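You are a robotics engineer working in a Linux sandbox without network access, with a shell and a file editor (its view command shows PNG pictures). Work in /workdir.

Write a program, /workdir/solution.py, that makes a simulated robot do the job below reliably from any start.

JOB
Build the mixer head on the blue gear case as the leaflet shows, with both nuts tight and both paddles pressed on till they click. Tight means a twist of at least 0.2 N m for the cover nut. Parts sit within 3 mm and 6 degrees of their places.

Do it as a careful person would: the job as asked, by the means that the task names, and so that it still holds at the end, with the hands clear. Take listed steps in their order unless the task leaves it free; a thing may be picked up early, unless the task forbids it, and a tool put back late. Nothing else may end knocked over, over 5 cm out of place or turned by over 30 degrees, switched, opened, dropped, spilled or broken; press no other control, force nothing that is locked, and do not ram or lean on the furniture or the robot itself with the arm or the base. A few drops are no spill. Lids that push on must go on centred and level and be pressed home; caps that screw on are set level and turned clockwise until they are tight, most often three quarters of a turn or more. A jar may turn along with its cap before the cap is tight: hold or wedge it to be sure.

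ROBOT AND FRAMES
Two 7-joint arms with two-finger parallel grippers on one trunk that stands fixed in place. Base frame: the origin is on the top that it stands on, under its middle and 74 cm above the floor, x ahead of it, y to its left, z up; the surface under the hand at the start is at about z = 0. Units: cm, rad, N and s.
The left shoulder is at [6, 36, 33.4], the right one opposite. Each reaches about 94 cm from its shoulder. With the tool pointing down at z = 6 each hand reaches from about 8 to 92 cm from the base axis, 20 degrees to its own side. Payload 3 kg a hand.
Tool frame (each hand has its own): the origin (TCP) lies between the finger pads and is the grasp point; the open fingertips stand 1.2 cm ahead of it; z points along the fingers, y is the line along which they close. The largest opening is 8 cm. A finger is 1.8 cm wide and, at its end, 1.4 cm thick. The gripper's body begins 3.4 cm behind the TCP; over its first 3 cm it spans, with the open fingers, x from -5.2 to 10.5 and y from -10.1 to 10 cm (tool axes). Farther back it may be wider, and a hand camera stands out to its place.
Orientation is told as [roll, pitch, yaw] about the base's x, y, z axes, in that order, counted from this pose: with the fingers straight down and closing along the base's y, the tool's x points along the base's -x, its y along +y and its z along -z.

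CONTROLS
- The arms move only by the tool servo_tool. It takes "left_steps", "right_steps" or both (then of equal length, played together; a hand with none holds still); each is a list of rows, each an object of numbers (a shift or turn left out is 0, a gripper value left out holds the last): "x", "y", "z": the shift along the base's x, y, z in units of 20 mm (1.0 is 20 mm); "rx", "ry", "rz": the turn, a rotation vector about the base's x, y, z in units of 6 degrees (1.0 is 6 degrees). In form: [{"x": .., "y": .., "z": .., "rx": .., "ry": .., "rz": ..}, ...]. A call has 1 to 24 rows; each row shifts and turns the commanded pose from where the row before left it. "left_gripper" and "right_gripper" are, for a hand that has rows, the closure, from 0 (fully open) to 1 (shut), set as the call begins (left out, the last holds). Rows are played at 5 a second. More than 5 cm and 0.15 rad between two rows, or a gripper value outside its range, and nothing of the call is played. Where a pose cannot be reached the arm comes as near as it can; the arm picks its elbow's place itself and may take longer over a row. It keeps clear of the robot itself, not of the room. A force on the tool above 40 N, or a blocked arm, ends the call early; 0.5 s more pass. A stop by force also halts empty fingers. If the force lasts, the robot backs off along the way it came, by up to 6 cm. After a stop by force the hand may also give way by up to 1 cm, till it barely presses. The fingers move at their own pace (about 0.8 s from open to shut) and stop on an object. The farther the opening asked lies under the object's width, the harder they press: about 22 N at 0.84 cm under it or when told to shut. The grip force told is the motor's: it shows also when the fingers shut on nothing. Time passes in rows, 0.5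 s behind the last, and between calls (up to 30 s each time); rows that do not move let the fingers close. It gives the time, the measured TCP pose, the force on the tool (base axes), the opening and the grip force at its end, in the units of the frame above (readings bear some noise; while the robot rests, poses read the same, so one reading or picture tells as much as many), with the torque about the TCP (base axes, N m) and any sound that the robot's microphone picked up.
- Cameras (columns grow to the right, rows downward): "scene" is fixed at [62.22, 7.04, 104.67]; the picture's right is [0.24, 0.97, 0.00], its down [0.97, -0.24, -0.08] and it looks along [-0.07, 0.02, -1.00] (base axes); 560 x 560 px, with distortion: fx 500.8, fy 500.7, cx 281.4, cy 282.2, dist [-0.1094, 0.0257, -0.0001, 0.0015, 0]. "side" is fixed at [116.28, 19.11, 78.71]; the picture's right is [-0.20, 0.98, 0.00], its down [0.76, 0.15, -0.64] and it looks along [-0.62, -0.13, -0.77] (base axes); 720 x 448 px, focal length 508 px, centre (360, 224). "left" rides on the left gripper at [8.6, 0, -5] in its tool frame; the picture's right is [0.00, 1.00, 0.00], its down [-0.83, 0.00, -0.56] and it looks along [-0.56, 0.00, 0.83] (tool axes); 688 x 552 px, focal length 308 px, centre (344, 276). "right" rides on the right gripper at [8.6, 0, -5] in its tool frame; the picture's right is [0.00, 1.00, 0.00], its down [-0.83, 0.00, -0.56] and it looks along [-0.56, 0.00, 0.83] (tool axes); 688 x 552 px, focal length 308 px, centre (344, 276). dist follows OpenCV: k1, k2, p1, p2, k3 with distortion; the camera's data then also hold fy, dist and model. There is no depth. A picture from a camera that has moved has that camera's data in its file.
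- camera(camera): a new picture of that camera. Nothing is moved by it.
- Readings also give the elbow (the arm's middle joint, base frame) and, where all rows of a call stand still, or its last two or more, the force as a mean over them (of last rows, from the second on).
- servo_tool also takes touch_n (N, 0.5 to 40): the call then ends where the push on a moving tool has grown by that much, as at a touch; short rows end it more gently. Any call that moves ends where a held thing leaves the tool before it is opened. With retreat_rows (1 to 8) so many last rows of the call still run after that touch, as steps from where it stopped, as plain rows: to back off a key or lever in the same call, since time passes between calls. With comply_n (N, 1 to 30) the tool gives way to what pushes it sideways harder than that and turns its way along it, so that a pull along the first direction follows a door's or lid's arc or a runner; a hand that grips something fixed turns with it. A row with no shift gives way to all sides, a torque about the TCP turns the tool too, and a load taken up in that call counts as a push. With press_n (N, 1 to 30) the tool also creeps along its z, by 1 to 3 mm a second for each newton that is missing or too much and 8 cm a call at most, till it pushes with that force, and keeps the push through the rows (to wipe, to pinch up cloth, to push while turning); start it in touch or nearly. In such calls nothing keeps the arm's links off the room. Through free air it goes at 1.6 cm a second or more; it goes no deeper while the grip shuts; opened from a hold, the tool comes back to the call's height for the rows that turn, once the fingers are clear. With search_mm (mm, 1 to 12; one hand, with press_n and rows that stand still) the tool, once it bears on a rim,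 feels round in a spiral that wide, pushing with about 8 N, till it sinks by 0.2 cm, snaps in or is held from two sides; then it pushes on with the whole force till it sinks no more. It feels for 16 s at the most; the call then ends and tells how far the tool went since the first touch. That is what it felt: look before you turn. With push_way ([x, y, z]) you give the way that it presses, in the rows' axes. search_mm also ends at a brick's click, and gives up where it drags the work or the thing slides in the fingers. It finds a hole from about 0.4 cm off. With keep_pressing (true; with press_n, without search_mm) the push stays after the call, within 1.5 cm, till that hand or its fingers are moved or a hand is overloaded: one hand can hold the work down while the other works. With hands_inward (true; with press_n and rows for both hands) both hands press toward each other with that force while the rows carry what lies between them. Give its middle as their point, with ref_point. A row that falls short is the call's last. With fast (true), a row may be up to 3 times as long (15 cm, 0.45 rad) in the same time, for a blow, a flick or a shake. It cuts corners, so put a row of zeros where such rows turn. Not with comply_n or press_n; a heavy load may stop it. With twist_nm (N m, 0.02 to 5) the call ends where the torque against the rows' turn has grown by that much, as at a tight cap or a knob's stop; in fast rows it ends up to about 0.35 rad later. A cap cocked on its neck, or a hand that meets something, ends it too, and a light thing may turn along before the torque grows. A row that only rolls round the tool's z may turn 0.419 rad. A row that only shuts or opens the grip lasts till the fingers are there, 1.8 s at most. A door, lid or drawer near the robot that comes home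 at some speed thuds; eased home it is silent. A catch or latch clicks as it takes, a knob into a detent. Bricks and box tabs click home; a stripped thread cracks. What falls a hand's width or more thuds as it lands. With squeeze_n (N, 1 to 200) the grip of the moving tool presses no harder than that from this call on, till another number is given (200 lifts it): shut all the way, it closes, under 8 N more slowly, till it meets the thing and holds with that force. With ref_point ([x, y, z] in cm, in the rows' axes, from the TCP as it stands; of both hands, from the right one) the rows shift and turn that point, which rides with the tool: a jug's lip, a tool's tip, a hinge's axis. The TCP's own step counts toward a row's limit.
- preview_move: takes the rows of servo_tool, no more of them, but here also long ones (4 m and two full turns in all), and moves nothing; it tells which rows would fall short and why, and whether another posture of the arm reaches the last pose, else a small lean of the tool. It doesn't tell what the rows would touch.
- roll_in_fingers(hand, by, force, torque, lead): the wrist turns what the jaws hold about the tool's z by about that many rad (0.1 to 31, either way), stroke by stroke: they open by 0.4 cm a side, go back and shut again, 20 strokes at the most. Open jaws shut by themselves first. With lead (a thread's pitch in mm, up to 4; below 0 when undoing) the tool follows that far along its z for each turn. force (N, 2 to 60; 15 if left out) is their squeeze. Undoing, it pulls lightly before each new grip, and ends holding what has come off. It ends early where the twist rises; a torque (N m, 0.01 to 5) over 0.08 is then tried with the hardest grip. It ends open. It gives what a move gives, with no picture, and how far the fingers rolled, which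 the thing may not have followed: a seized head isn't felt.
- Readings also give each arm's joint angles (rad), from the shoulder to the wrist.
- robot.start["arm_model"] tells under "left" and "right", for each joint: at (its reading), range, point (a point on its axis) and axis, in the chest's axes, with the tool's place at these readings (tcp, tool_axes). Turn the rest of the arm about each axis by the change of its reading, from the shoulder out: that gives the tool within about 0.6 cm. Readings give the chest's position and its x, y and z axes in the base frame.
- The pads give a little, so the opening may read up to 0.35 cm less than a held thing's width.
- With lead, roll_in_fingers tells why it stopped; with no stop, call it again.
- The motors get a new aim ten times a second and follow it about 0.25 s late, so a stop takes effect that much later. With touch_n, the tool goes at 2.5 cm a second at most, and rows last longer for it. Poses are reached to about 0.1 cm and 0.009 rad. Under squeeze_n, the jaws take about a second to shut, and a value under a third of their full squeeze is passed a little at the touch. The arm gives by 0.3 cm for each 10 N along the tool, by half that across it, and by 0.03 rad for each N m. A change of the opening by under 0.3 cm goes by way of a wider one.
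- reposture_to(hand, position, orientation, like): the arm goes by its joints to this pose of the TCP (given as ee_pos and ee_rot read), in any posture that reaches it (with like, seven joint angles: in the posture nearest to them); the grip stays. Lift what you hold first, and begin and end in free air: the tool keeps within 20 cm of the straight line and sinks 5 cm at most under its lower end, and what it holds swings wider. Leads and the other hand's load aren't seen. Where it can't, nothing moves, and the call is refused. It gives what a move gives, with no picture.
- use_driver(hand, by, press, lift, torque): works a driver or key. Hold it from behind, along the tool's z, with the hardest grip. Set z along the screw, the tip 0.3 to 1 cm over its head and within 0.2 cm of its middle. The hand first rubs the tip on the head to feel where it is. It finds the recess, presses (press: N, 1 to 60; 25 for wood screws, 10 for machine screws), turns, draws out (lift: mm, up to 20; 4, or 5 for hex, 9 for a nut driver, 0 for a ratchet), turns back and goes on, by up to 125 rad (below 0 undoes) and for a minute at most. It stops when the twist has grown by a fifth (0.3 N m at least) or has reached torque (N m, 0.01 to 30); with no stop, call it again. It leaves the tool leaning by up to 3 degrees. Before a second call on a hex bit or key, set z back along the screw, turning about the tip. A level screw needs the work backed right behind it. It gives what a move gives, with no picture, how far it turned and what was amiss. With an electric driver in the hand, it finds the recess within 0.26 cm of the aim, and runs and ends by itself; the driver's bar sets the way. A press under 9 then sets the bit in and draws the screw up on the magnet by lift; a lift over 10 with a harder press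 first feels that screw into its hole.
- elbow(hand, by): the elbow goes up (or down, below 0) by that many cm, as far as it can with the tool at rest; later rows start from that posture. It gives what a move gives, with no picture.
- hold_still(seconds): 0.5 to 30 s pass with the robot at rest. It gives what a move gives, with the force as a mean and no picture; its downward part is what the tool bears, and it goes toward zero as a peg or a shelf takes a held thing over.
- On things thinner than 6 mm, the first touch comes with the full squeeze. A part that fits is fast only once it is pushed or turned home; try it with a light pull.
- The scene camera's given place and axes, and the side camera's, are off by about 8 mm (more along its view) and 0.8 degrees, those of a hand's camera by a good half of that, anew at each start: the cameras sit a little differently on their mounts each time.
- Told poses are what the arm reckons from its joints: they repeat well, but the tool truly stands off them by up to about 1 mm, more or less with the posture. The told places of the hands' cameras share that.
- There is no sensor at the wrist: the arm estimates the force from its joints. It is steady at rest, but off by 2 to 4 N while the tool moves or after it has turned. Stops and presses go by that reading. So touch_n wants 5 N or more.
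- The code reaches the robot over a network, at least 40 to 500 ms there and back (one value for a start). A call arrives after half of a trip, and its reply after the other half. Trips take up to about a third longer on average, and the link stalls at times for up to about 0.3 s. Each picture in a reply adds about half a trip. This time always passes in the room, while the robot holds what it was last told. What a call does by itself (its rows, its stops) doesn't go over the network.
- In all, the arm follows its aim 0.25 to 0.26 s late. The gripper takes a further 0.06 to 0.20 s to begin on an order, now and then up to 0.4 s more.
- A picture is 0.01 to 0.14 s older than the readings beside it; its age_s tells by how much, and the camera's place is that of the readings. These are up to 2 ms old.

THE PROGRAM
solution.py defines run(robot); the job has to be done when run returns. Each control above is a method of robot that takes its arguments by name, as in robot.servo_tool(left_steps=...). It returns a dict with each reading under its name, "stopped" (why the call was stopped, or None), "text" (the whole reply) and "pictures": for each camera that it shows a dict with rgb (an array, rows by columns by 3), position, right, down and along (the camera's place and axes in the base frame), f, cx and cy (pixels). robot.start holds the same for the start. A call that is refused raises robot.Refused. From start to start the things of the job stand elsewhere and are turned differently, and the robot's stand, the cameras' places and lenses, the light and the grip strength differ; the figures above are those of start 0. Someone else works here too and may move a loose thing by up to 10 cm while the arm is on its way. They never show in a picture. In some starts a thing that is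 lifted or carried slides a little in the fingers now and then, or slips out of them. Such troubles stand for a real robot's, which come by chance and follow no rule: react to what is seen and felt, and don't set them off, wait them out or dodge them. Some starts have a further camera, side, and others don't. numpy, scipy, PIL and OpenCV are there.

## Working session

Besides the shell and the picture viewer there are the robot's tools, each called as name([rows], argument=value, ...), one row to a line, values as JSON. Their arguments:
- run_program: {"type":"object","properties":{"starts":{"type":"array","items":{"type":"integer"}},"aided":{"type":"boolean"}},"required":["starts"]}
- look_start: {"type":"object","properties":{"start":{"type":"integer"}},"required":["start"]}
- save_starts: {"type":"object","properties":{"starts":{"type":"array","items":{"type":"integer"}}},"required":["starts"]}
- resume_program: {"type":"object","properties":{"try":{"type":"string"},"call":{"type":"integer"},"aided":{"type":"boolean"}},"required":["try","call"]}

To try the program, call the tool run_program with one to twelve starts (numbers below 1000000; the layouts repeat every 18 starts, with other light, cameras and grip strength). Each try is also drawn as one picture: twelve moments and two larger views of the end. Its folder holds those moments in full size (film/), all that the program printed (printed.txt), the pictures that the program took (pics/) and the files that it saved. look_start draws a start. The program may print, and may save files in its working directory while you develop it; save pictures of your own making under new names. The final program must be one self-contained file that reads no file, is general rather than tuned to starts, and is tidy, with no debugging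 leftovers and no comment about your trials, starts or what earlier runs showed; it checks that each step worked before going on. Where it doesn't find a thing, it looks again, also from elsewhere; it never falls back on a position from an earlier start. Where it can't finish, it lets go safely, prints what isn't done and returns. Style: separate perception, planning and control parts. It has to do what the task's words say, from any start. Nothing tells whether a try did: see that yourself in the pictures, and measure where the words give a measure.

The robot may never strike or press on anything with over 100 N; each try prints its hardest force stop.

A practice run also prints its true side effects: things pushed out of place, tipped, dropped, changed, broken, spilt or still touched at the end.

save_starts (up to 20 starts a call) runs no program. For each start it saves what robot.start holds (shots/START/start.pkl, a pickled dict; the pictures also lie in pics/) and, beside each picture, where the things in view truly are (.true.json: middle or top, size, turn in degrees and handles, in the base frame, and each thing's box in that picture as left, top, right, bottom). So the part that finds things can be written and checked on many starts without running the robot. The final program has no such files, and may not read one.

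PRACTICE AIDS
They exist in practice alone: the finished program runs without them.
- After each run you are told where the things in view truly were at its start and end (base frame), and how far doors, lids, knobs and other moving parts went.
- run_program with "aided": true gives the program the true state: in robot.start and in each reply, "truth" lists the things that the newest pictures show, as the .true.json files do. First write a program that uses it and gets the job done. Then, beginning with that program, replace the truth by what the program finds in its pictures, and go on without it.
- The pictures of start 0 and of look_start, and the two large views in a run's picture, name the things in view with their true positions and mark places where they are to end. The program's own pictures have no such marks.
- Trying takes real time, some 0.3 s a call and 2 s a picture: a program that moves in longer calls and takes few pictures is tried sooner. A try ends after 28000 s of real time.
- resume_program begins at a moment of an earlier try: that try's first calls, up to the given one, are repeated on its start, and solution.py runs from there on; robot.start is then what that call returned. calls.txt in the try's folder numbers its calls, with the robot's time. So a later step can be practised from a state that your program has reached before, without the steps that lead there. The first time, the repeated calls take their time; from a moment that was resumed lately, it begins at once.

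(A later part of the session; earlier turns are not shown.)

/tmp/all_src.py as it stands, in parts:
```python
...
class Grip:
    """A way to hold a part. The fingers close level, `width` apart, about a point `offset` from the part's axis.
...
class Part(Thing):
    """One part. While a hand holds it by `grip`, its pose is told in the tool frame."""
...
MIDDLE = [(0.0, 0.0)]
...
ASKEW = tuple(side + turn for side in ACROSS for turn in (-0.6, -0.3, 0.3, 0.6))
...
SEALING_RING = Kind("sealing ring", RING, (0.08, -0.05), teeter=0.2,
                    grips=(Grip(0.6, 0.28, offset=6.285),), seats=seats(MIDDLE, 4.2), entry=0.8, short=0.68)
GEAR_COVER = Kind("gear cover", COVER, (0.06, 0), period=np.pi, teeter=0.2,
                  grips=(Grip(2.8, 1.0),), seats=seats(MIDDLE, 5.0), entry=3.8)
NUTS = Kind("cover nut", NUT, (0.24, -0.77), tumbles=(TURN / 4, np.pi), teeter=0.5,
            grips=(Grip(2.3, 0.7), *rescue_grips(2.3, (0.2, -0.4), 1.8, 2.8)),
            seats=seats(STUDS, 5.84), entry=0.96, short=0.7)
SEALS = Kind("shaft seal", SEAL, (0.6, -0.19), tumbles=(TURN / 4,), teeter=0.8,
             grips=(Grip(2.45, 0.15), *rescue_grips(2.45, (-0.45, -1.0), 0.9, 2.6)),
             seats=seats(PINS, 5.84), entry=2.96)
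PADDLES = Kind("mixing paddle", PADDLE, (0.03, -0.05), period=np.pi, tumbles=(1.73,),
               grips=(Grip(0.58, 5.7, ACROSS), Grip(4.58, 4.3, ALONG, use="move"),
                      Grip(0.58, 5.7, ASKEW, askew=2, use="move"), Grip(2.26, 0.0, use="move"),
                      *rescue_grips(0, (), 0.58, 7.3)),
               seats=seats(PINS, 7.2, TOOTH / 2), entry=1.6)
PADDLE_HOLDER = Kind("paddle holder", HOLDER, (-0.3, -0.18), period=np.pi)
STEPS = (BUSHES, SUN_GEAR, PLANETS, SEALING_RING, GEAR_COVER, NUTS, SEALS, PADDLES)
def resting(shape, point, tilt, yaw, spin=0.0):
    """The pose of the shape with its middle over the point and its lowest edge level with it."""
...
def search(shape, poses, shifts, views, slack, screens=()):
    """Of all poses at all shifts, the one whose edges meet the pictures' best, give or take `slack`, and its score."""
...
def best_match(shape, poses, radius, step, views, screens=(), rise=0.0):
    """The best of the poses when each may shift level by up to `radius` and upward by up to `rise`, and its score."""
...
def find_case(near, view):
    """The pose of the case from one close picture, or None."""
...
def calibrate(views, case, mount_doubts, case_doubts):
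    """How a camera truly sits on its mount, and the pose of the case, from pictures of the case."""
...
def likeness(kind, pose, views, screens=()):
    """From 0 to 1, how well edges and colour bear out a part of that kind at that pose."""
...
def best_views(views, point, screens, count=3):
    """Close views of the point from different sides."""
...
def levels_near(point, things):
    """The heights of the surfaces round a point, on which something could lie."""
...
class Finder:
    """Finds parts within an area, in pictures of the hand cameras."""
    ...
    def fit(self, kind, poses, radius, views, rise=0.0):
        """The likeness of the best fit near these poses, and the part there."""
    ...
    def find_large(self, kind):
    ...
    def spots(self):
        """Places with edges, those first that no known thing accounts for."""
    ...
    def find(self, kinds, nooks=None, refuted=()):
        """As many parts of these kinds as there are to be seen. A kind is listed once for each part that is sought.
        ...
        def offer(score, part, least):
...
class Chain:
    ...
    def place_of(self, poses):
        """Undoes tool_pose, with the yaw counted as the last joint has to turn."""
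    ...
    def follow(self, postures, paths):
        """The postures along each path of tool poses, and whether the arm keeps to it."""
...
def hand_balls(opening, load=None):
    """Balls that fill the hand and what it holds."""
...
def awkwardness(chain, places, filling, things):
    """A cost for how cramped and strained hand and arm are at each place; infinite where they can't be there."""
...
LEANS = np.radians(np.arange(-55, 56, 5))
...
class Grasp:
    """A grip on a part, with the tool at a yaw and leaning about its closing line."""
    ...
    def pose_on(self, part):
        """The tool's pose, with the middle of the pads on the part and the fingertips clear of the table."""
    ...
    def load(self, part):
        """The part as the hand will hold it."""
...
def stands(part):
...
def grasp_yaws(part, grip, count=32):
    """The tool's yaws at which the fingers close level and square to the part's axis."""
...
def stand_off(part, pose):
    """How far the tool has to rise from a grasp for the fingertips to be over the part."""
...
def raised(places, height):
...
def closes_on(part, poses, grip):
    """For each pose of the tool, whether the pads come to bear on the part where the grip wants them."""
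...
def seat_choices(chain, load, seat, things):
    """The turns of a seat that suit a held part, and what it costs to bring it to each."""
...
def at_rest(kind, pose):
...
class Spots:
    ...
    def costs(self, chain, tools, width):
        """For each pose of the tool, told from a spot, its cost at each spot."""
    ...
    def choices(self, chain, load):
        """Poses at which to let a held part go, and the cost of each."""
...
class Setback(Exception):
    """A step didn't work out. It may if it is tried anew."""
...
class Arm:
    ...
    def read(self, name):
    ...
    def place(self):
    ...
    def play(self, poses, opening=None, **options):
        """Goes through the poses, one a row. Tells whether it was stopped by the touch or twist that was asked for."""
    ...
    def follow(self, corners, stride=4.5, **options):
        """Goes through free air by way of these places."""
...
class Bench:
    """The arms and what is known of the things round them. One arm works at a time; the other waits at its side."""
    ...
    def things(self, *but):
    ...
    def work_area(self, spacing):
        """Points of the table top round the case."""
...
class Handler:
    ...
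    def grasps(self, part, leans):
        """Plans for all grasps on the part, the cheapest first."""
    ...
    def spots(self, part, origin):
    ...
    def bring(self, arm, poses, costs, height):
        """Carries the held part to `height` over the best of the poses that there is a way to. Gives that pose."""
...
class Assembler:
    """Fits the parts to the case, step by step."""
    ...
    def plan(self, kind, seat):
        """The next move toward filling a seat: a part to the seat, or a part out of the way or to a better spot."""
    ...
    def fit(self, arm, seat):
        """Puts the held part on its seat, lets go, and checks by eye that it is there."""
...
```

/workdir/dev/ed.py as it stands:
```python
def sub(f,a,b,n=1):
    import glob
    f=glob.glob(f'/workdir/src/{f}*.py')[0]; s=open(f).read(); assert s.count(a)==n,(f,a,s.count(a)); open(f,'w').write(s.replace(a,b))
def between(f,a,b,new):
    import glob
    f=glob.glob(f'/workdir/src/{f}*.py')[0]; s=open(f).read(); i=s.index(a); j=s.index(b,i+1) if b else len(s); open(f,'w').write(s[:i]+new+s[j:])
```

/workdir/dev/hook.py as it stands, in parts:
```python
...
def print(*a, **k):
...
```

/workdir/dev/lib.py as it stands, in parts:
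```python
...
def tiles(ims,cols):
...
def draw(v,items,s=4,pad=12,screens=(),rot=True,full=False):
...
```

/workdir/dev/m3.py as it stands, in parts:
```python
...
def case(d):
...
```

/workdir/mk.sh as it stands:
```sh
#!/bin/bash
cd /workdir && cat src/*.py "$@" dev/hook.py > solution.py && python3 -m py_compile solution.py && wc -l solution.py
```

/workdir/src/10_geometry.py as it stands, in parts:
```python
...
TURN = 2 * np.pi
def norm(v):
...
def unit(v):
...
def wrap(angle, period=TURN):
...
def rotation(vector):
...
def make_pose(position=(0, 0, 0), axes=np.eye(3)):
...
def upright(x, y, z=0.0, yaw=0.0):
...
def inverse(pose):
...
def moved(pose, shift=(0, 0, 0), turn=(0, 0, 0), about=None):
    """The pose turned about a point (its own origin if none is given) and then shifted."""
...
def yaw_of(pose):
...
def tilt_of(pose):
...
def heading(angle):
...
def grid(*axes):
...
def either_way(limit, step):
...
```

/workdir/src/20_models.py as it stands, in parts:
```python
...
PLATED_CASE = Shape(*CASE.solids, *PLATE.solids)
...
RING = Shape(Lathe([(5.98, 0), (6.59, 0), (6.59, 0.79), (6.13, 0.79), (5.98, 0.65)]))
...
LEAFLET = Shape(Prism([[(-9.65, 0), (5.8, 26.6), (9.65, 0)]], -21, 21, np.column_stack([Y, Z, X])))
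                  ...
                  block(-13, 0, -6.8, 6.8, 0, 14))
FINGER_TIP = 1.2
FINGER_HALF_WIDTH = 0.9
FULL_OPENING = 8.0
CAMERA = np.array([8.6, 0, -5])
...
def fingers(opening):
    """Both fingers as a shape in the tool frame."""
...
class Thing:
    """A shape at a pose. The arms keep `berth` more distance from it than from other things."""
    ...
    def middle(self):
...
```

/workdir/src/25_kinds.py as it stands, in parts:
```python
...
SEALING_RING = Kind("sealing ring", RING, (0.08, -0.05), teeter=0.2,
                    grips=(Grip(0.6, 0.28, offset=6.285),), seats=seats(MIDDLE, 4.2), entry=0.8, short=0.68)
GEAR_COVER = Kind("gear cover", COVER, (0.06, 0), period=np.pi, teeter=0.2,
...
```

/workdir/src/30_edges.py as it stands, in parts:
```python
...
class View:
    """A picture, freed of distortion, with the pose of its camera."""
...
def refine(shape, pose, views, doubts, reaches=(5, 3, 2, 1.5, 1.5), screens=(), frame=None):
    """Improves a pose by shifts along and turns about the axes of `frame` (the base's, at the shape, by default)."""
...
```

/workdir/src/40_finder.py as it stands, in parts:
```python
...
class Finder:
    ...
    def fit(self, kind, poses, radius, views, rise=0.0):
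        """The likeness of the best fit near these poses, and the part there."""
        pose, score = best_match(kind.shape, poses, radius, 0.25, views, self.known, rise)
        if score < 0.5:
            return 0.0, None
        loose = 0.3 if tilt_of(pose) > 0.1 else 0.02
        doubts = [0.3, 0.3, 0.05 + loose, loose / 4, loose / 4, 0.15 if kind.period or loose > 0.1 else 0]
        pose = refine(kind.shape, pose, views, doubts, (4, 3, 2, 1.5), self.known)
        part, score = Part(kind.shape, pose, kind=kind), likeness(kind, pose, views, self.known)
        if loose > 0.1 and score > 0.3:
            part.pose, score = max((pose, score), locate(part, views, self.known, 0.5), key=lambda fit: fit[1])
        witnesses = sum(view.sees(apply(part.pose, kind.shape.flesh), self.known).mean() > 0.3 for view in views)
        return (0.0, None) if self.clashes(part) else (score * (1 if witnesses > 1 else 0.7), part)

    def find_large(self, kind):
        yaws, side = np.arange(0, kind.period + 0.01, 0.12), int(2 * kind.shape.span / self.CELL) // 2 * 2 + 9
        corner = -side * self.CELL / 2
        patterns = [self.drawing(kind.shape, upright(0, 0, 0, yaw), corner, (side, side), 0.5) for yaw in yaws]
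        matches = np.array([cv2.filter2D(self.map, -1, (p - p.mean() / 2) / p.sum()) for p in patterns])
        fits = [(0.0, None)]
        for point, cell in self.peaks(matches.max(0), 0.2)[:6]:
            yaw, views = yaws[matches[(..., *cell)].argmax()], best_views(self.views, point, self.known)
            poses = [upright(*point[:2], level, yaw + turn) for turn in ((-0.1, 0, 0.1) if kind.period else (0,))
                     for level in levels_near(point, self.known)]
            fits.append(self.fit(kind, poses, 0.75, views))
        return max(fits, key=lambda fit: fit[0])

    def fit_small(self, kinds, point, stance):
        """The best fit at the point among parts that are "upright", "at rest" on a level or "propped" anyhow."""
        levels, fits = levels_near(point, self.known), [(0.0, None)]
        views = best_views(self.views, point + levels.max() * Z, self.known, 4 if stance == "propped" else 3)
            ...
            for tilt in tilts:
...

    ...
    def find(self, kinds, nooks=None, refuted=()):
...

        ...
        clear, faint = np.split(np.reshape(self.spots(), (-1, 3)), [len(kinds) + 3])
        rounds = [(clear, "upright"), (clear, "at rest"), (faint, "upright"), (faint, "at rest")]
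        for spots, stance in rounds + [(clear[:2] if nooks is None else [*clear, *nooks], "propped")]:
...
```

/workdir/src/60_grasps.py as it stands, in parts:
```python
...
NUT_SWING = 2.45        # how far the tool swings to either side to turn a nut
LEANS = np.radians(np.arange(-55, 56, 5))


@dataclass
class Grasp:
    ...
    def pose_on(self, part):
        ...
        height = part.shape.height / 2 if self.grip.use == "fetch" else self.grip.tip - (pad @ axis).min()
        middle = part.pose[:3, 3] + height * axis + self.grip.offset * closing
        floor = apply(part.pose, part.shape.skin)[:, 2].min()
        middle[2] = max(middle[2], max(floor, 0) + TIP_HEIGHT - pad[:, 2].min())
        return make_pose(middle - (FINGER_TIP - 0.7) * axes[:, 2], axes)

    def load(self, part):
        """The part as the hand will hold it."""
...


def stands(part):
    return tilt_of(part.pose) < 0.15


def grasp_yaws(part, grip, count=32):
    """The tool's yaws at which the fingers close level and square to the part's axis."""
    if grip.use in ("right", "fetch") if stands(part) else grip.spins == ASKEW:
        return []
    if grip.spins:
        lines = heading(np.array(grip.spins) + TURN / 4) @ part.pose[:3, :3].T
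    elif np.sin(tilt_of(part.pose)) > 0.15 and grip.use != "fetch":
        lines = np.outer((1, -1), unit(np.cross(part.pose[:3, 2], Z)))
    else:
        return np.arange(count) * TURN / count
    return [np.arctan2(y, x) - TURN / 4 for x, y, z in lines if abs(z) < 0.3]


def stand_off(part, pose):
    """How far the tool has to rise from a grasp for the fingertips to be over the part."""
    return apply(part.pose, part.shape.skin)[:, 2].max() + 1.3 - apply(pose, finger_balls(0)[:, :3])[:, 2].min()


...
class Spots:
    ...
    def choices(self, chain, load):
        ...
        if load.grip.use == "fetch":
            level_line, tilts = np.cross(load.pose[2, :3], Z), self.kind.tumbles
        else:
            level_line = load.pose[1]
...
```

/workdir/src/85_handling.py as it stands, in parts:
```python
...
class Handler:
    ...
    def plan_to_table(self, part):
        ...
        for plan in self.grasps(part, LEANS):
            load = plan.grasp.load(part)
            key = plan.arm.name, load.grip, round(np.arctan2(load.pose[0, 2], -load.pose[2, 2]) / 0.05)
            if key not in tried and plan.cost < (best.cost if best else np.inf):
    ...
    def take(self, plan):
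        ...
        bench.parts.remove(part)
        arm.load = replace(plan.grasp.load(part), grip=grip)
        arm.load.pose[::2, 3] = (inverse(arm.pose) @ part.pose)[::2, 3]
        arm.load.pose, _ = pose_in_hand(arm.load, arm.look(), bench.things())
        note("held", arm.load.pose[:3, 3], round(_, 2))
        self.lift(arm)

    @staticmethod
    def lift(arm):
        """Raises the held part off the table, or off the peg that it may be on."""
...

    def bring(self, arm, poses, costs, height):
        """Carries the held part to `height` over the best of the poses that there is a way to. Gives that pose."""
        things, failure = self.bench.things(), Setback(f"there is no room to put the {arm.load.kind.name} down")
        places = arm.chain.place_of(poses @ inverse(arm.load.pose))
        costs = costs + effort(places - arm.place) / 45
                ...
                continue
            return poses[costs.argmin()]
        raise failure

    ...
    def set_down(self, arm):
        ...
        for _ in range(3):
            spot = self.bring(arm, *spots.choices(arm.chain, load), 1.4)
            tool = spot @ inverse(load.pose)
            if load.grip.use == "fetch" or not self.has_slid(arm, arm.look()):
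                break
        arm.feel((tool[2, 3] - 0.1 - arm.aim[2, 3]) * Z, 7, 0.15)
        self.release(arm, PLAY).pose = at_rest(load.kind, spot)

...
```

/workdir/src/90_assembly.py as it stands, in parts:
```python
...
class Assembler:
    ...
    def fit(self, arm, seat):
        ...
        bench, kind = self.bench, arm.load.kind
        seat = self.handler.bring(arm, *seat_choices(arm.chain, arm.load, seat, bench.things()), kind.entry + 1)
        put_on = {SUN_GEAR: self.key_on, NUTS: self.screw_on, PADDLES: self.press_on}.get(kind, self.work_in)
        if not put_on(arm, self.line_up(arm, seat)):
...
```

View /tmp/o.png

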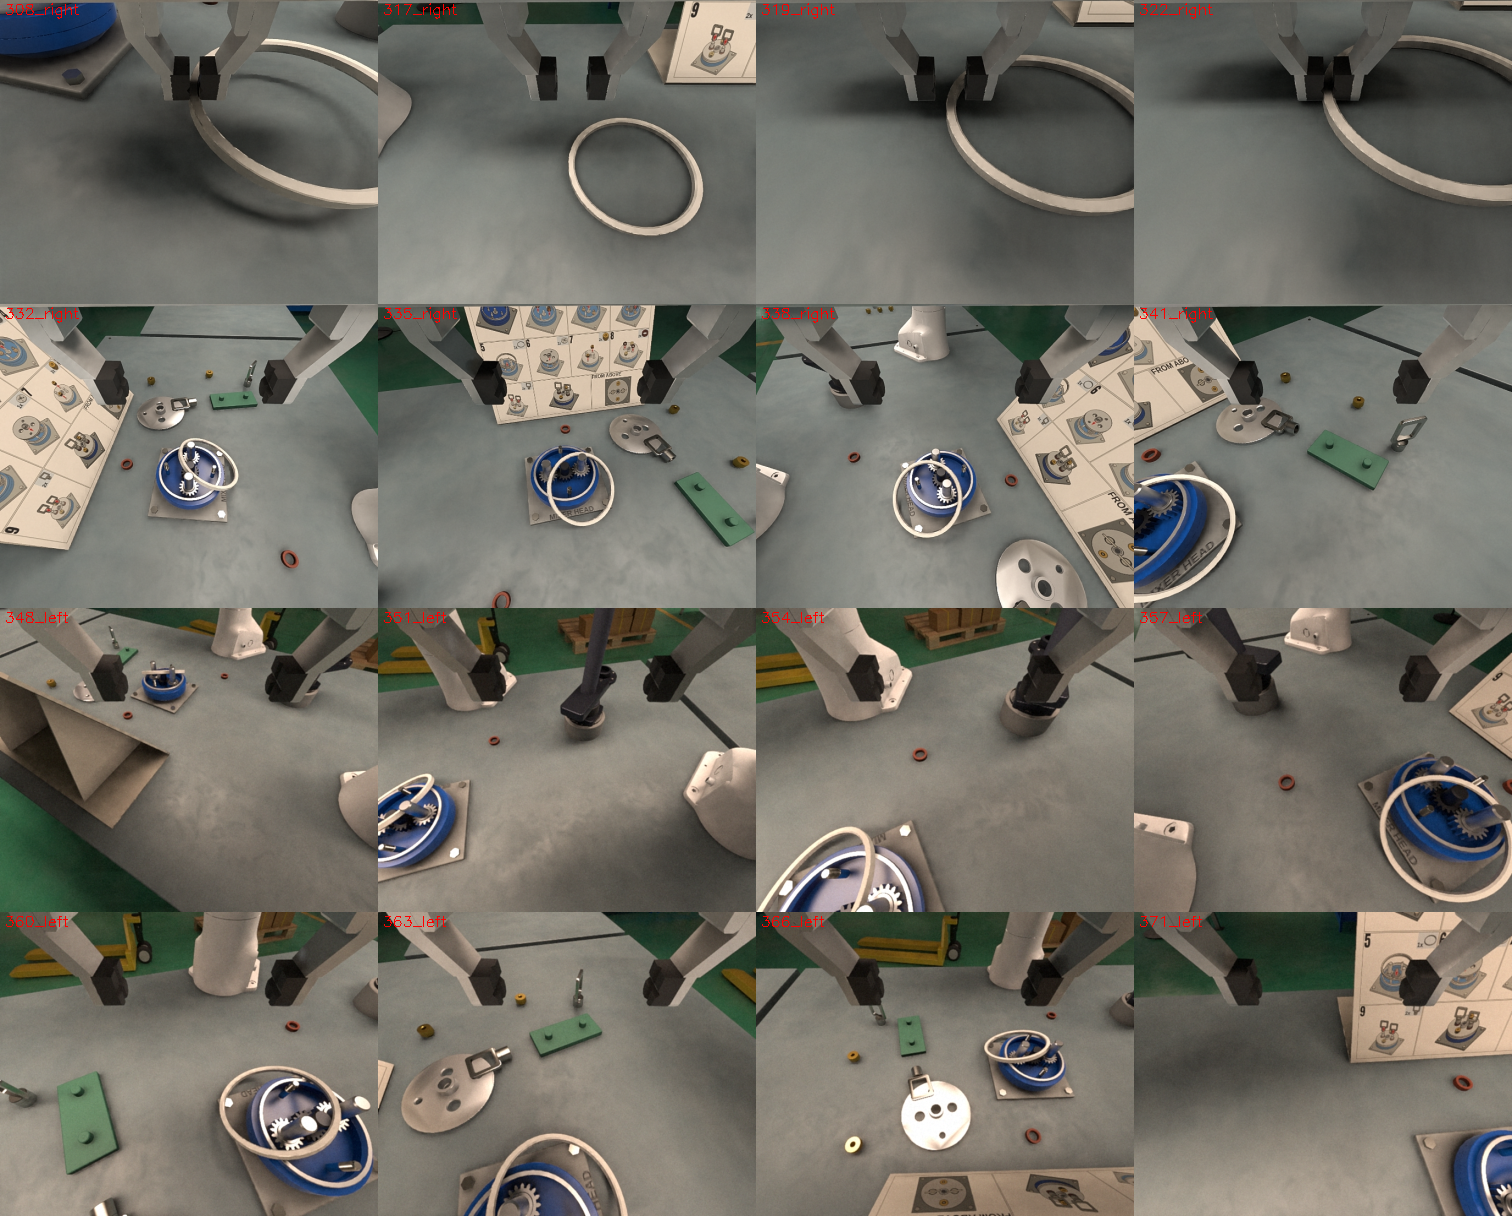

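```bash
cd /workdir && cat > dev/p201.py <<'EOF'
exec(open('/workdir/dev/lib.py').read())
import json
D='/workdir/runs/034_start201/pics/'
CAMAX=np.column_stack([[0,1,0],[-0.829,0,-0.559],[-0.559,0,0.829]])
def pv(f):
    j=json.load(open(f[:-3]+'json')); v=View({**j,'rgb':cv2.imread(f)[...,::-1]}); v.cam=f.split('_')[-1][:-4]; v.n=int(os.path.basename(f).split('_')[0])
    v.tool=v.told@inverse(make_pose(CAMERA,CAMAX)); v.screens=[Thing(fingers(8.0),v.tool)]; return v
def pics(a,b): return sorted([pv(f) for f in glob.glob(D+'*t.png') if a<=int(os.path.basename(f).split('_')[0])<=b],key=lambda v:v.n)
if not os.path.exists('/tmp/s201.pkl'):
    M={}
    V=pics(10,25); c=find_case(np.array([37.5,-13.4,3]),V[0]); c=upright(*c[:2,3],0,yaw_of(c))
    M['right'],c=calibrate(V,c,[0.6,0.6,0.9,.01,.01,.01],[2,2,.05])
    M['left'],c=calibrate(pics(65,80),c,[0.6,0.6,0.9,.01,.01,.01],[2,2,.05])
    pickle.dump((M,c),open('/tmp/s201.pkl','wb'))
M,c=pickle.load(open('/tmp/s201.pkl','rb'))
def views(a,b):
    V=pics(a,b)
    for v in V: v.pose=v.told@M[v.cam]
    return V
class R:
    class Refused(Exception): pass
    start=start(3)
    def camera(self,camera): return self.start
    def preview_move(self,**k): return {'text':''}
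b=Bench(R()); b.arms[0].mount=M['left']; b.arms[1].mount=M['right']; b.working=b.arms[1]
b.case=Thing(PLATED_CASE,c); b.leaflet=Thing(LEAFLET,upright(62.9,2.5,0,np.radians(-46)),1.5)
b.parts=[Part(k.shape,c@s,kind=k,fitted=True) for k in STEPS[:3] for s in k.seats]
for k,x,y,a in [(SEALS,16,-16.5,0),(SEALS,49.8,-5.3,0),(GEAR_COVER,58.6,-20.9,-31),(NUTS,72.2,-26.9,0),(NUTS,62.5,-43.8,0),(PADDLES,51,-49.7,105),(PADDLE_HOLDER,48.7,-40,-35)]:
    b.parts.append(Part(k.shape,upright(x,y,0,np.radians(a)),kind=k))
EOF
cat > /tmp/a.py <<'EOF'
exec(open('/workdir/dev/p201.py').read())
print(c[:3,3],yaw_of(c),{k:m[:3,3] for k,m in M.items()})
V=views(332,341)
turns=grid(either_way(.9,.1),either_way(.9,.1),[0]); turns=turns[norm(turns)<.95]
t=time.time()
poses=make_pose((36.7,-17.9,2.5),rotation(turns))
p,s=best_match(RING,poses,1,.4,V,rise=4); print(p[:3,3],tilt_of(p),s,time.time()-t)
p=refine(RING,p,V,[.3,.3,.3,.1,.1,0],screens=b.things()); print(p[:3,3],tilt_of(p),likeness(SEALING_RING,p,V,b.things()))
pickle.dump(p,open('/tmp/ring201.pkl','wb'))
cv2.imwrite('/tmp/o.png',tiles([draw(v,[(RING,p)],450,30,b.things()) for v in V+views(351,366)[::2]],4))
EOF
python /tmp/a.py
```

```text
[ 37.39 -13.29   0.  ] 2.356560674595678 {'right': array([ 0.31,  0.22, -0.16]), 'left': array([ 0.51, -0.04,  0.43])}
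[ 36.7 -17.5   3.7] 0.5099019513592783 0.9326258652761259 1.5199742317199707
[ 36.66 -17.66   3.94] 0.5006792117372277 0.7004939367310523
```

View /tmp/o.png

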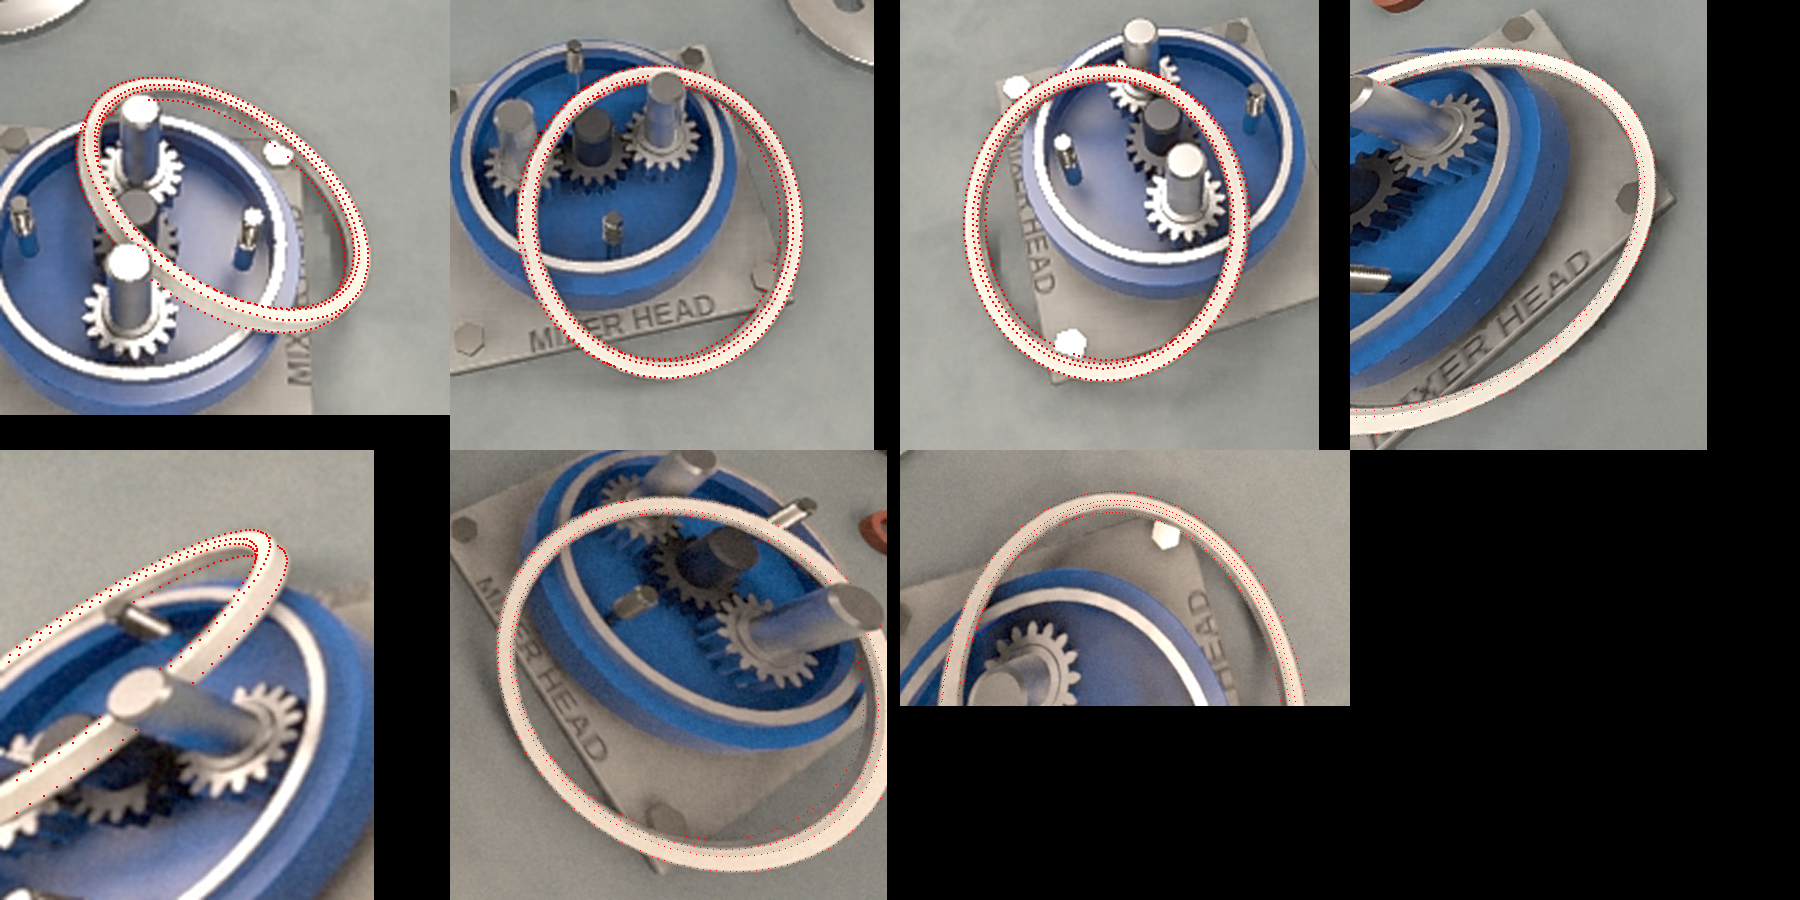

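```bash
cd /workdir && cat > /tmp/a.py <<'EOF'
exec(open('/workdir/dev/p201.py').read())
T=pickle.load(open('/tmp/ring201.pkl','rb'))
for a,e in((332,341),(348,371),(377,429)):
  V=views(a,e)
  for step,da in ((.6,.12),(.8,.15)):
    turns=grid(either_way(1,da),either_way(1,da),[0]); turns=turns[norm(turns)<1]
    t=time.time(); o=[]
    for pt in c[:3,3]+grid((-8,0,8),(-8,0,8),[0]):
        W=best_views(V,pt+4*Z,b.things(),4)
        sh=grid(either_way(4,step),either_way(4,step),np.arange(.4,9,step))
        p,s=search(RING,make_pose(pt+4*Z,rotation(turns)),sh-4*Z,W,step/2)
        o.append((round(s,2),round(norm((p-T)[:3,3]),1),round(np.arccos(p[:3,2]@T[:3,2]),2),len(W)))
    print(a,step,len(turns),'%.0fs'%(time.time()-t),np.array(sorted(o,reverse=True)[:5]).tolist())
EOF
python /tmp/a.py
```

```text
332 0.6 221 76s [[0.96, 0.2, 0.02, 3.0], [0.95, 0.1, 0.02, 4.0], [0.79, 19.7, 1.35, 3.0], [0.73, 9.1, 1.07, 3.0], [0.72, 8.0, 1.37, 4.0]]
332 0.8 137 20s [[0.96, 0.6, 0.06, 3.0], [0.94, 0.5, 0.06, 4.0], [0.8, 19.5, 1.37, 3.0], [0.75, 7.9, 1.3, 4.0], [0.74, 4.3, 0.9, 3.0]]
348 0.6 221 85s [[0.93, 0.1, 0.02, 4.0], [0.92, 0.2, 0.02, 4.0], [0.65, 6.2, 0.1, 4.0], [0.62, 4.3, 0.13, 4.0], [0.61, 6.4, 0.48, 4.0]]
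348 0.8 137 25s [[0.93, 0.5, 0.06, 4.0], [0.9, 0.5, 0.06, 4.0], [0.67, 6.3, 0.11, 4.0], [0.66, 4.3, 0.19, 4.0], [0.65, 6.5, 0.42, 4.0]]
377 0.6 221 94s [[0.95, 0.2, 0.02, 4.0], [0.95, 0.1, 0.02, 4.0], [0.72, 19.6, 1.29, 4.0], [0.68, 7.0, 1.02, 4.0], [0.68, 6.0, 0.27, 4.0]]
377 0.8 137 27s [[0.95, 0.5, 0.06, 4.0], [0.94, 0.5, 0.06, 4.0], [0.74, 18.9, 1.29, 4.0], [0.74, 7.3, 1.09, 4.0], [0.73, 6.9, 1.13, 4.0]]
```

```bash
cd /workdir && cat > /tmp/e.py <<'EOF'
exec(open('dev/ed.py').read())
sub('40','''    def find_large(self, kind):
''','''    def find_large(self, kind):
        """The best fit of a large part that lies level."""
''')
sub('40','''    def fit_small(self, kinds, point, stance):''','''    def fit_large(self, kind, point):
        """The best fit of a large part that reaches to the point and is propped on other things."""
        views, tilts = best_views(self.views, point + 3 * Z, self.known, 4), either_way(1.05, 0.15)
        poses = [resting(kind.shape, point, np.hypot(x, y), np.arctan2(y, x))
                 for x, y in grid(tilts, tilts) if np.hypot(x, y) < 1.1]
        pose, _ = best_match(kind.shape, poses, 7, 0.7, views, rise=8.5)
        turns = grid(either_way(0.06, 0.06), either_way(0.06, 0.06), [0])
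        poses = [moved(pose, -0.75 * Z, turn) @ upright(0, 0, 0, yaw)
                 for turn in turns for yaw in np.arange(0, kind.period + 0.01, 0.12)]
        return self.fit(kind, poses, 0.75, views, 1.5)

    def fit_small(self, kinds, point, stance):''')
sub('40','''        rounds = [(clear, "upright")''','''        for point in [*clear, *([] if nooks is None else nooks)]:
            for kind in [kind for kind in wanted if kind.shape.span > 6 and kind.seats]:
                offer(*self.fit_large(kind, point), self.SURE)
        rounds = [(clear, "upright")''')
sub('40','''        loose = 0.3 if tilt_of(pose) > 0.1 else 0.02
''','''        loose = 0.3 if tilt_of(pose) > 0.1 or rise and kind.shape.span > 6 else 0.02
''')
EOF
python /tmp/e.py; cat > /tmp/a.py <<'EOF'
exec(open('/workdir/dev/p201.py').read())
T=pickle.load(open('/tmp/ring201.pkl','rb'))
_f=Finder.fit_large
def f(self,kind,point):
    t=time.time(); s,p=_f(self,kind,point); print('   ',point,round(s,2),p and p.middle,'%.0fs'%(time.time()-t)); return s,p
Finder.fit_large=f
for a,e in((332,341),(348,371),(377,429)):
    V=views(a,e); pts=b.work_area(2); pts[norm(pts[:,:2]-c[:2,3])<6.5,2]=levels_near(b.case.middle,b.things()).min()
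    if a<377: pts=pts[norm(pts[:,:2]-(36,-17))<14]
    P=Finder(V,pts,b.things()).find([SEALING_RING])
    print(a,[(p.middle,tilt_of(p.pose),(p.pose-T)[:3,3]) for p in P])
EOF
python /tmp/a.py
```

```text
    [ 32.48 -21.43   0.  ] 0.7 [ 36.62 -17.85   4.29] 10s
332 [(array([ 36.62, -17.85,   4.29]), np.float64(0.5008322809262773), array([-0.  , -0.  ,  0.01]))]
    [ 32.48 -21.68   0.  ] 0.58 [ 36.67 -17.76   4.2 ] 9s
348 [(array([ 36.67, -17.76,   4.2 ]), np.float64(0.4873357167340007), array([ 0.05,  0.09, -0.09]))]
    [ 55.38 -29.25   0.  ] 0.0 None 9s
    [  7.88 -27.5    0.  ] 0.0 None 8s
    [ 59.13 -25.25   0.  ] 0.0 None 8s
    [ 33.13 -22.     0.  ] 0.7 [ 36.6  -17.85   4.25] 9s
377 [(array([ 36.6 , -17.85,   4.25]), np.float64(0.4967655695270117), array([-0.02, -0.01, -0.04]))]
```

```bash
cd /workdir && cat > /tmp/e.py <<'EOF'
exec(open('dev/ed.py').read())
sub('25','''                    grips=(Grip(0.6, 0.28, offset=6.285),), seats=seats(MIDDLE, 4.2), entry=0.8, short=0.68)''',
'''                    grips=(Grip(0.6, 0.28, offset=6.285), Grip(0.6, 0, offset=6.285, askew=0.4, use="fetch")),
                    seats=seats(MIDDLE, 4.2), entry=0.8, short=0.68)''')
sub('60','''        middle = part.pose[:3, 3] + height * axis + self.grip.offset * closing
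''','''        middle = part.pose[:3, 3] + height * axis + self.grip.offset * unit(closing - axis * (axis @ closing))
''')
between('60','    def load(self, part):','def stands','''    def load(self, part, tool=None):
        """The part as the hand will hold it, centred and turned flat by the fingers."""
        held = inverse(self.pose_on(part)) @ part.pose
        if tool is not None:
            held[::2, 3] = (inverse(tool) @ part.pose)[::2, 3]
        if self.grip.offset:
            held = moved(held, turn=np.arcsin(held[1, 2]) * unit(np.cross(Y, held[:3, 2])), about=PAD_MIDDLE * Z)
        turn = wrap(np.arctan2(-held[1, 0], held[1, 1]), np.pi) if self.grip.spins == ASKEW else 0
        return replace(part, pose=held @ upright(0, 0, 0, turn), grip=self.grip)


''')
sub('60','make_pose(middle - (FINGER_TIP - 0.7) * axes[:, 2], axes)','make_pose(middle - PAD_MIDDLE * axes[:, 2], axes)')
sub('20','FINGER_TIP = 1.2\n','FINGER_TIP = 1.2\nPAD_MIDDLE = 0.5\n')
between('60','def grasp_yaws','def stand_off','''def grasp_yaws(part, grip, count=32):
    """The tool's yaws at which the fingers close level and, unless they fetch it anyhow, square to the part's axis."""
    if grip.use in ("right", "fetch") if stands(part) else grip.spins == ASKEW:
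        return []
    if grip.spins:
        lines = heading(np.array(grip.spins) + TURN / 4) @ part.pose[:3, :3].T
    elif grip.use == "fetch" and grip.offset:
        return np.arctan2(part.pose[1, 2], part.pose[0, 2]) - TURN / 4 + LOWER_FLANKS
    elif grip.use != "fetch" and np.sin(tilt_of(part.pose)) > 0.15:
        lines = np.outer((1, -1), unit(np.cross(part.pose[:3, 2], Z)))
    else:
        return np.arange(count) * TURN / count
    return [np.arctan2(y, x) - TURN / 4 for x, y, z in lines if abs(z) < 0.3]


''')
sub('60','''LEANS = np.radians(np.arange(-55, 56, 5))
''','''LEANS = np.radians(np.arange(-55, 56, 5))
LOWER_FLANKS = np.outer((-1, 1), np.arange(0.6, 2.1, 0.2)).ravel()      # of a tilted ring, from its lowest point
''')
sub('60','np.cross(load.pose[2, :3], Z), self.kind.tumbles\n','np.cross(load.pose[2, :3], Z), self.kind.tumbles or [0]\n')
sub('85','''        arm.load = replace(plan.grasp.load(part), grip=grip)
        arm.load.pose[::2, 3] = (inverse(arm.pose) @ part.pose)[::2, 3]
''','''        arm.load = replace(plan.grasp.load(part, arm.pose), grip=grip)
''')
sub('85','''        self.lift(arm)

    @staticmethod
    def lift''','''        if part.kind is SEALING_RING and not stands(part):
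            arm.follow([raised(arm.place, overhead[2] - arm.place[2])], 0.7)
        else:
            self.lift(arm)

    @staticmethod
    def lift''')
EOF
python /tmp/e.py; cat > /tmp/a.py <<'EOF'
exec(open('/workdir/dev/p201.py').read())
T=pickle.load(open('/tmp/ring201.pkl','rb'))
r=Part(RING,T,kind=SEALING_RING); b.parts.append(r); A=Assembler(b); t=time.time()
G=A.handler.grasps(r,LEANS); print(len(G),time.time()-t)
for p in G[:12]: print(p.arm.name,p.grasp.grip.use,'%.2f %.2f %.1f'%(p.grasp.yaw,p.grasp.lean,p.cost),p.grasp.pose_on(r)[:3,3],stand_off(r,p.grasp.pose_on(r)))
p=A.plan(SEALING_RING,c@SEALING_RING.seats[0]); print(p.arm.name,p.grasp,p.cost,time.time()-t)
L=p.grasp.load(r); print(L.pose)
P,k=A.handler.spots(r,r.middle).choices(p.arm.chain,L); print(P[k.argmin()],P[k.argmin()]@inverse(L.pose))
EOF
python /tmp/a.py
```

```text
17 0.6070785522460938
right fit -1.78 0.35 4.9 [ 42.66 -19.67   5.38] 4.713847983595996
right fit -1.78 0.61 5.3 [ 42.64 -19.77   5.29] 4.839698275402276
right fit -1.78 0.70 5.5 [ 42.62 -19.83   5.32] 4.802780709109815
right fit -1.78 0.26 5.9 [ 42.66 -19.66   5.45] 4.615933246697566
right fit -1.78 0.79 6.1 [ 42.61 -19.89   5.35] 4.7666488887410505
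left fit -1.78 0.35 6.2 [ 42.66 -19.67   5.38] 4.713847983595996
left fit -1.78 0.61 6.4 [ 42.64 -19.77   5.29] 4.839698275402276
left fit -1.78 0.70 6.6 [ 42.62 -19.83   5.32] 4.802780709109815
right fit -1.78 0.87 6.8 [ 42.6  -19.95   5.37] 4.731577799265977
right fit -1.78 0.17 6.8 [ 42.66 -19.64   5.51] 4.52022627773337
left fit -1.78 0.26 6.8 [ 42.66 -19.66   5.45] 4.615933246697566
left fit -1.78 0.00 7.2 [ 42.67 -19.6    5.6 ] 4.33832684898253
right Grasp(grip=Grip(width=0.6, tip=0.28, spins=(), offset=6.285, askew=0.0, use='fit'), yaw=np.float64(-1.7823366908963179), lean=np.float64(0.3490658503988659), play=0.6, cost=np.float64(4.946352414868559)) 7.3242352641870045 5.765038251876831
[[ 0.21  0.97 -0.15  0.17]
 [ 0.98 -0.21  0.   -6.29]
 [-0.03 -0.15 -0.99  1.6 ]
 [ 0.    0.    0.    1.  ]]
[[-0.21 -0.98  0.   25.39]
 [ 0.98 -0.21  0.    2.71]
 [ 0.    0.    1.    0.  ]
 [ 0.    0.    0.    1.  ]] [[-0.99  0.    0.15 25.31]
 [ 0.    1.    0.    9.  ]
 [-0.15  0.   -0.99  1.6 ]
 [ 0.    0.    0.    1.  ]]
```

```bash
cd /workdir && cat > /tmp/a.py <<'EOF'
exec(open('/workdir/dev/p201.py').read())
T=pickle.load(open('/tmp/ring201.pkl','rb'))
r=Part(RING,T,kind=SEALING_RING); b.parts.append(r); A=Assembler(b); t=time.time()
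G=A.handler.grasps(r,LEANS)
for p in G[12:]: print(p.arm.name,p.grasp.grip.use,'%.2f %.2f %.1f'%(p.grasp.yaw,p.grasp.lean,p.cost),p.grasp.pose_on(r)[:3,3],stand_off(r,p.grasp.pose_on(r)))
g=SEALING_RING.grips[1]; ch=b.arms[1].chain
for y in grasp_yaws(r,g):
    P=np.array([Grasp(g,y,l).pose_on(r) for l in LEANS[3:-3:2]])
    print('%.2f'%y,P[4,:3,3],closes_on(r,P,g)*1,awkwardness(ch,ch.place_of(P),hand_balls(1.6),b.things(r)))
EOF
python /tmp/a.py
```

```text
left fit -1.78 0.17 7.4 [ 42.66 -19.64   5.51] 4.52022627773337
right fit -1.78 0.96 7.5 [ 42.59 -19.99   5.37] 4.697834352852002
left fit -1.78 0.09 8.0 [ 42.67 -19.63   5.56] 4.427455464526674
right fit -1.78 0.09 9.4 [ 42.67 -19.63   5.56] 4.427455464526674
left fit -1.78 0.79 9.7 [ 42.61 -19.89   5.35] 4.7666488887410505
-3.95 [ 31.93 -21.29   2.41] [0 0 1 1 0 0 0 0 0] [inf inf inf inf inf inf inf inf inf]
-4.15 [ 31.19 -20.34   2.83] [1 1 1 1 0 0 0 0 0] [inf inf inf inf inf inf inf inf inf]
-4.35 [ 30.7  -19.34   3.31] [1 1 1 1 1 0 0 0 0] [inf inf inf inf inf inf inf inf inf]
-4.55 [ 30.43 -18.34   3.81] [1 1 1 1 1 1 0 0 0] [inf inf inf inf inf inf inf inf inf]
-4.75 [ 30.37 -17.35   4.33] [1 1 1 1 1 1 0 0 0] [inf inf inf inf inf inf inf inf inf]
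-4.95 [ 30.51 -16.39   4.86] [1 1 1 1 1 1 1 0 0] [inf inf inf inf inf inf inf inf inf]
-5.15 [ 30.83 -15.47   5.39] [1 1 1 1 1 1 1 0 0] [inf inf inf inf inf inf inf inf inf]
-5.35 [ 31.35 -14.61   5.91] [1 1 1 1 1 1 1 1 0] [inf inf inf inf inf inf inf inf inf]
-2.75 [ 39.49 -22.91   2.41] [0 0 0 0 0 1 1 0 0] [inf inf inf inf inf inf inf inf inf]
-2.55 [ 40.55 -22.35   2.83] [0 0 0 0 0 1 1 1 1] [inf inf inf inf inf inf inf inf inf]
-2.35 [ 41.41 -21.64   3.31] [0 0 0 0 1 1 1 1 1] [inf inf inf inf inf inf inf inf inf]
-2.15 [ 42.06 -20.84   3.81] [0 0 0 1 1 1 1 1 1] [inf inf inf inf inf inf inf inf inf]
-1.95 [ 42.52 -19.96   4.33] [0 0 0 1 1 1 1 1 1] [inf inf inf inf inf inf inf inf inf]
-1.75 [ 42.79 -19.03   4.86] [0 0 1 1 1 1 1 1 1] [inf inf inf inf inf inf inf inf inf]
-1.55 [ 42.87 -18.06   5.39] [0 0 1 1 1 1 1 1 1] [inf inf inf inf inf inf inf inf inf]
-1.35 [ 42.75 -17.06   5.91] [0 1 1 1 1 1 1 1 1] [inf inf inf inf inf inf inf inf inf]
```

```bash
cd /workdir && cat > /tmp/e.py <<'EOF'
exec(open('dev/ed.py').read())
between('60','    def load(self, part, tool','def stands','''    def load(self, part, tool=None):
        """The part as the hand will hold it. Where it may turn flat between the fingers or not, as low as it may hang."""
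        held = inverse(self.pose_on(part)) @ part.pose
        if tool is not None:
            held[::2, 3] = (inverse(tool) @ part.pose)[::2, 3]
        turn = wrap(np.arctan2(-held[1, 0], held[1, 1]), np.pi) if self.grip.spins == ASKEW else 0
        load = replace(part, pose=held @ upright(0, 0, 0, turn), grip=self.grip)
        return max(load, turned_flat(load), key=lambda hanging: hanging.middle[2])


def turned_flat(load):
    """A part that is held by its rim, as it lies when it neither droops nor rises from the fingers."""
    turn = bool(load.grip.offset) * np.arcsin(load.pose[1, 2]) * unit(np.cross(Y, load.pose[:3, 2]))
    return replace(load, pose=moved(load.pose, turn=turn, about=PAD_MIDDLE * Z))


''')
sub('60','Where it may turn flat between the fingers or not, as low as it may hang.','If it may or may not turn flat there, as low as it may hang.')
sub('60','''LOWER_FLANKS = np.outer((-1, 1), np.arange(0.6, 2.1, 0.2)).ravel()      # of a tilted ring, from its lowest point
''','')
sub('60','''        return np.arctan2(part.pose[1, 2], part.pose[0, 2]) - TURN / 4 + LOWER_FLANKS
''','''        at_lowest_point = np.arctan2(part.pose[1, 2], part.pose[0, 2]) - TURN / 4
        return at_lowest_point + np.linspace(0.6, TURN - 0.6, count)
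''')
sub('60','''bool(load.grip.offset) * np.arcsin(load.pose[1, 2]) *''','''np.arcsin(load.pose[1, 2] * bool(load.grip.offset)) *''')
sub('85','''    def bring(self, arm, poses, costs, height):
        """Carries the held part to `height` over the best of the poses that there is a way to. Gives that pose."""''',
'''    def bring(self, arm, tools, costs, height):
        """Carries the held part to `height` over the best of these tool poses that there is a way to. Tells which."""''')
sub('85','places = arm.chain.place_of(poses @ inverse(arm.load.pose))','places = arm.chain.place_of(tools)')
sub('85','return poses[costs.argmin()]\n        raise failure','return costs.argmin()\n        raise failure')
sub('85','''            spot = self.bring(arm, *spots.choices(arm.chain, load), 1.4)
            tool = spot @ inverse(load.pose)
''','''            poses, costs = spots.choices(arm.chain, turned_flat(load))
            tools = poses @ inverse(turned_flat(load).pose)
            best = self.bring(arm, tools, costs, 1.4)
''')
sub('85','''(tool[2, 3] - 0.1 - arm.aim[2, 3])''','''(tools[best, 2, 3] - 0.1 - arm.aim[2, 3])''')
sub('85','at_rest(load.kind, spot)','at_rest(load.kind, poses[best])')
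sub('85','''            load = plan.grasp.load(part)
            key''','''            load = turned_flat(plan.grasp.load(part))
            key''')
sub('90','''        seat = self.handler.bring(arm, *seat_choices(arm.chain, arm.load, seat, bench.things()), kind.entry + 1)
''','''        poses, costs = seat_choices(arm.chain, arm.load, seat, bench.things())
        seat = poses[self.handler.bring(arm, poses @ inverse(arm.load.pose), costs, kind.entry + 1)]
''')
EOF
python /tmp/e.py; cat > /tmp/a.py <<'EOF'
exec(open('/workdir/dev/p201.py').read())
T=pickle.load(open('/tmp/ring201.pkl','rb'))
r=Part(RING,T,kind=SEALING_RING); b.parts.append(r); A=Assembler(b); t=time.time()
G=A.handler.grasps(r,LEANS); print(len(G),time.time()-t)
for p in G[:12]: print(p.arm.name,p.grasp.grip.use,'%.2f %.2f %.1f'%(p.grasp.yaw,p.grasp.lean,p.cost),p.grasp.pose_on(r)[:3,3],stand_off(r,p.grasp.pose_on(r)))
p=A.plan(SEALING_RING,c@SEALING_RING.seats[0]); print(p.arm.name,p.grasp,p.cost,time.time()-t)
L=p.grasp.load(r); print(L.pose); L=turned_flat(L); print(L.pose)
P,k=A.handler.spots(r,r.middle).choices(p.arm.chain,L); print(P[k.argmin()],P[k.argmin()]@inverse(L.pose))
EOF
python /tmp/a.py
```

```text
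42 1.4492030143737793
right fit -1.78 0.35 4.9 [ 42.66 -19.67   5.38] 4.713847983595996
right fit -1.78 0.61 5.3 [ 42.64 -19.77   5.29] 4.839698275402276
right fetch 0.53 0.00 5.4 [ 33.   -13.15   6.88] 3.0603395333632664
right fit -1.78 0.70 5.5 [ 42.62 -19.83   5.32] 4.802780709109815
right fit -1.78 0.26 5.9 [ 42.66 -19.66   5.45] 4.615933246697566
right fetch 0.69 0.00 6.0 [ 32.23 -13.69   6.5 ] 3.4358738347525213
left fetch 0.53 -0.09 6.1 [ 32.96 -13.18   6.88] 3.1113011233439725
left fetch 0.53 0.00 6.1 [ 33.   -13.15   6.88] 3.0603395333632664
right fit -1.78 0.79 6.1 [ 42.61 -19.89   5.35] 4.7666488887410505
right fetch 0.53 0.09 6.2 [ 33.04 -13.13   6.88] 3.1113011233439725
left fit -1.78 0.35 6.2 [ 42.66 -19.67   5.38] 4.713847983595996
left fit -1.78 0.61 6.4 [ 42.64 -19.77   5.29] 4.839698275402276
right Grasp(grip=Grip(width=0.6, tip=0.28, spins=(), offset=6.285, askew=0.0, use='fit'), yaw=np.float64(-1.7823366908963179), lean=np.float64(0.3490658503988659), play=0.6, cost=np.float64(4.946352414868559)) 7.3242352641870045 7.395095348358154
[[ 0.21  0.97 -0.15  0.17]
 [ 0.98 -0.21  0.   -6.29]
 [-0.03 -0.15 -0.99  1.6 ]
 [ 0.    0.    0.    1.  ]]
[[ 0.21  0.97 -0.15  0.17]
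 [ 0.98 -0.21  0.   -6.29]
 [-0.03 -0.15 -0.99  1.6 ]
 [ 0.    0.    0.    1.  ]]
[[-0.21 -0.98  0.   25.39]
 [ 0.98 -0.21  0.    2.71]
 [ 0.    0.    1.    0.  ]
 [ 0.    0.    0.    1.  ]] [[-0.99  0.    0.15 25.31]
 [ 0.    1.    0.    9.  ]
 [-0.15  0.   -0.99  1.6 ]
 [ 0.    0.    0.    1.  ]]
```

```bash
cd /workdir && cat > /tmp/a.py <<'EOF'
exec(open('/workdir/dev/p201.py').read())
s=dict(case=c,leaflet=b.leaflet.pose,parts=[(p.kind.name,p.pose,p.fitted) for p in b.parts],mounts=M,shifts=dict(left=np.zeros(3),right=np.zeros(3)),loads=dict(left=None,right=None))
pickle.dump([(np.zeros(6),s)],open('/workdir/dev/resume.pkl','wb'))
EOF
python /tmp/a.py; sed -i 's/^STEPS_ON = .*/STEPS_ON = 2/' dev/resume.py; ./mk.sh dev/resume.py
cat > dev/stress2.py <<'EOF'


# ---- stress: large parts let go over the case
import os
DICE = np.random.default_rng(int.from_bytes(os.urandom(4), 'big'))
DROPS = {'sealing ring': 2, 'gear cover': 2}
_fit = Assembler.fit
def _clumsy(self, arm, seat):
    kind = arm.load.kind
    if DROPS.get(kind.name):
        DROPS[kind.name] -= 1
        there = moved(seat, DICE.uniform(1.5, 8) * heading(DICE.uniform(0, TURN)) + (10.3 - seat[2, 3]) * Z)
        poses, costs = seat_choices(arm.chain, arm.load, there, self.bench.things())
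        self.handler.bring(arm, poses @ inverse(arm.load.pose), costs, 0)
        print('INJECT', kind.name, (there - seat)[:3, 3])
        with suppress(Setback): arm.play([arm.aim] * 3, arm.opening + 2)
        arm.load.grip = replace(arm.load.grip, width=20)
        raise Setback('injected drop')
    _fit(self, arm, seat)
Assembler.fit = _clumsy
_fill = Assembler.fill
def _fill2(self, kind, place):
    if kind is NUTS: raise Setback('enough')
    self.ATTEMPTS = 12
    _fill(self, kind, place)
Assembler.fill = _fill2
EOF
```

```text
2431 solution.py
```

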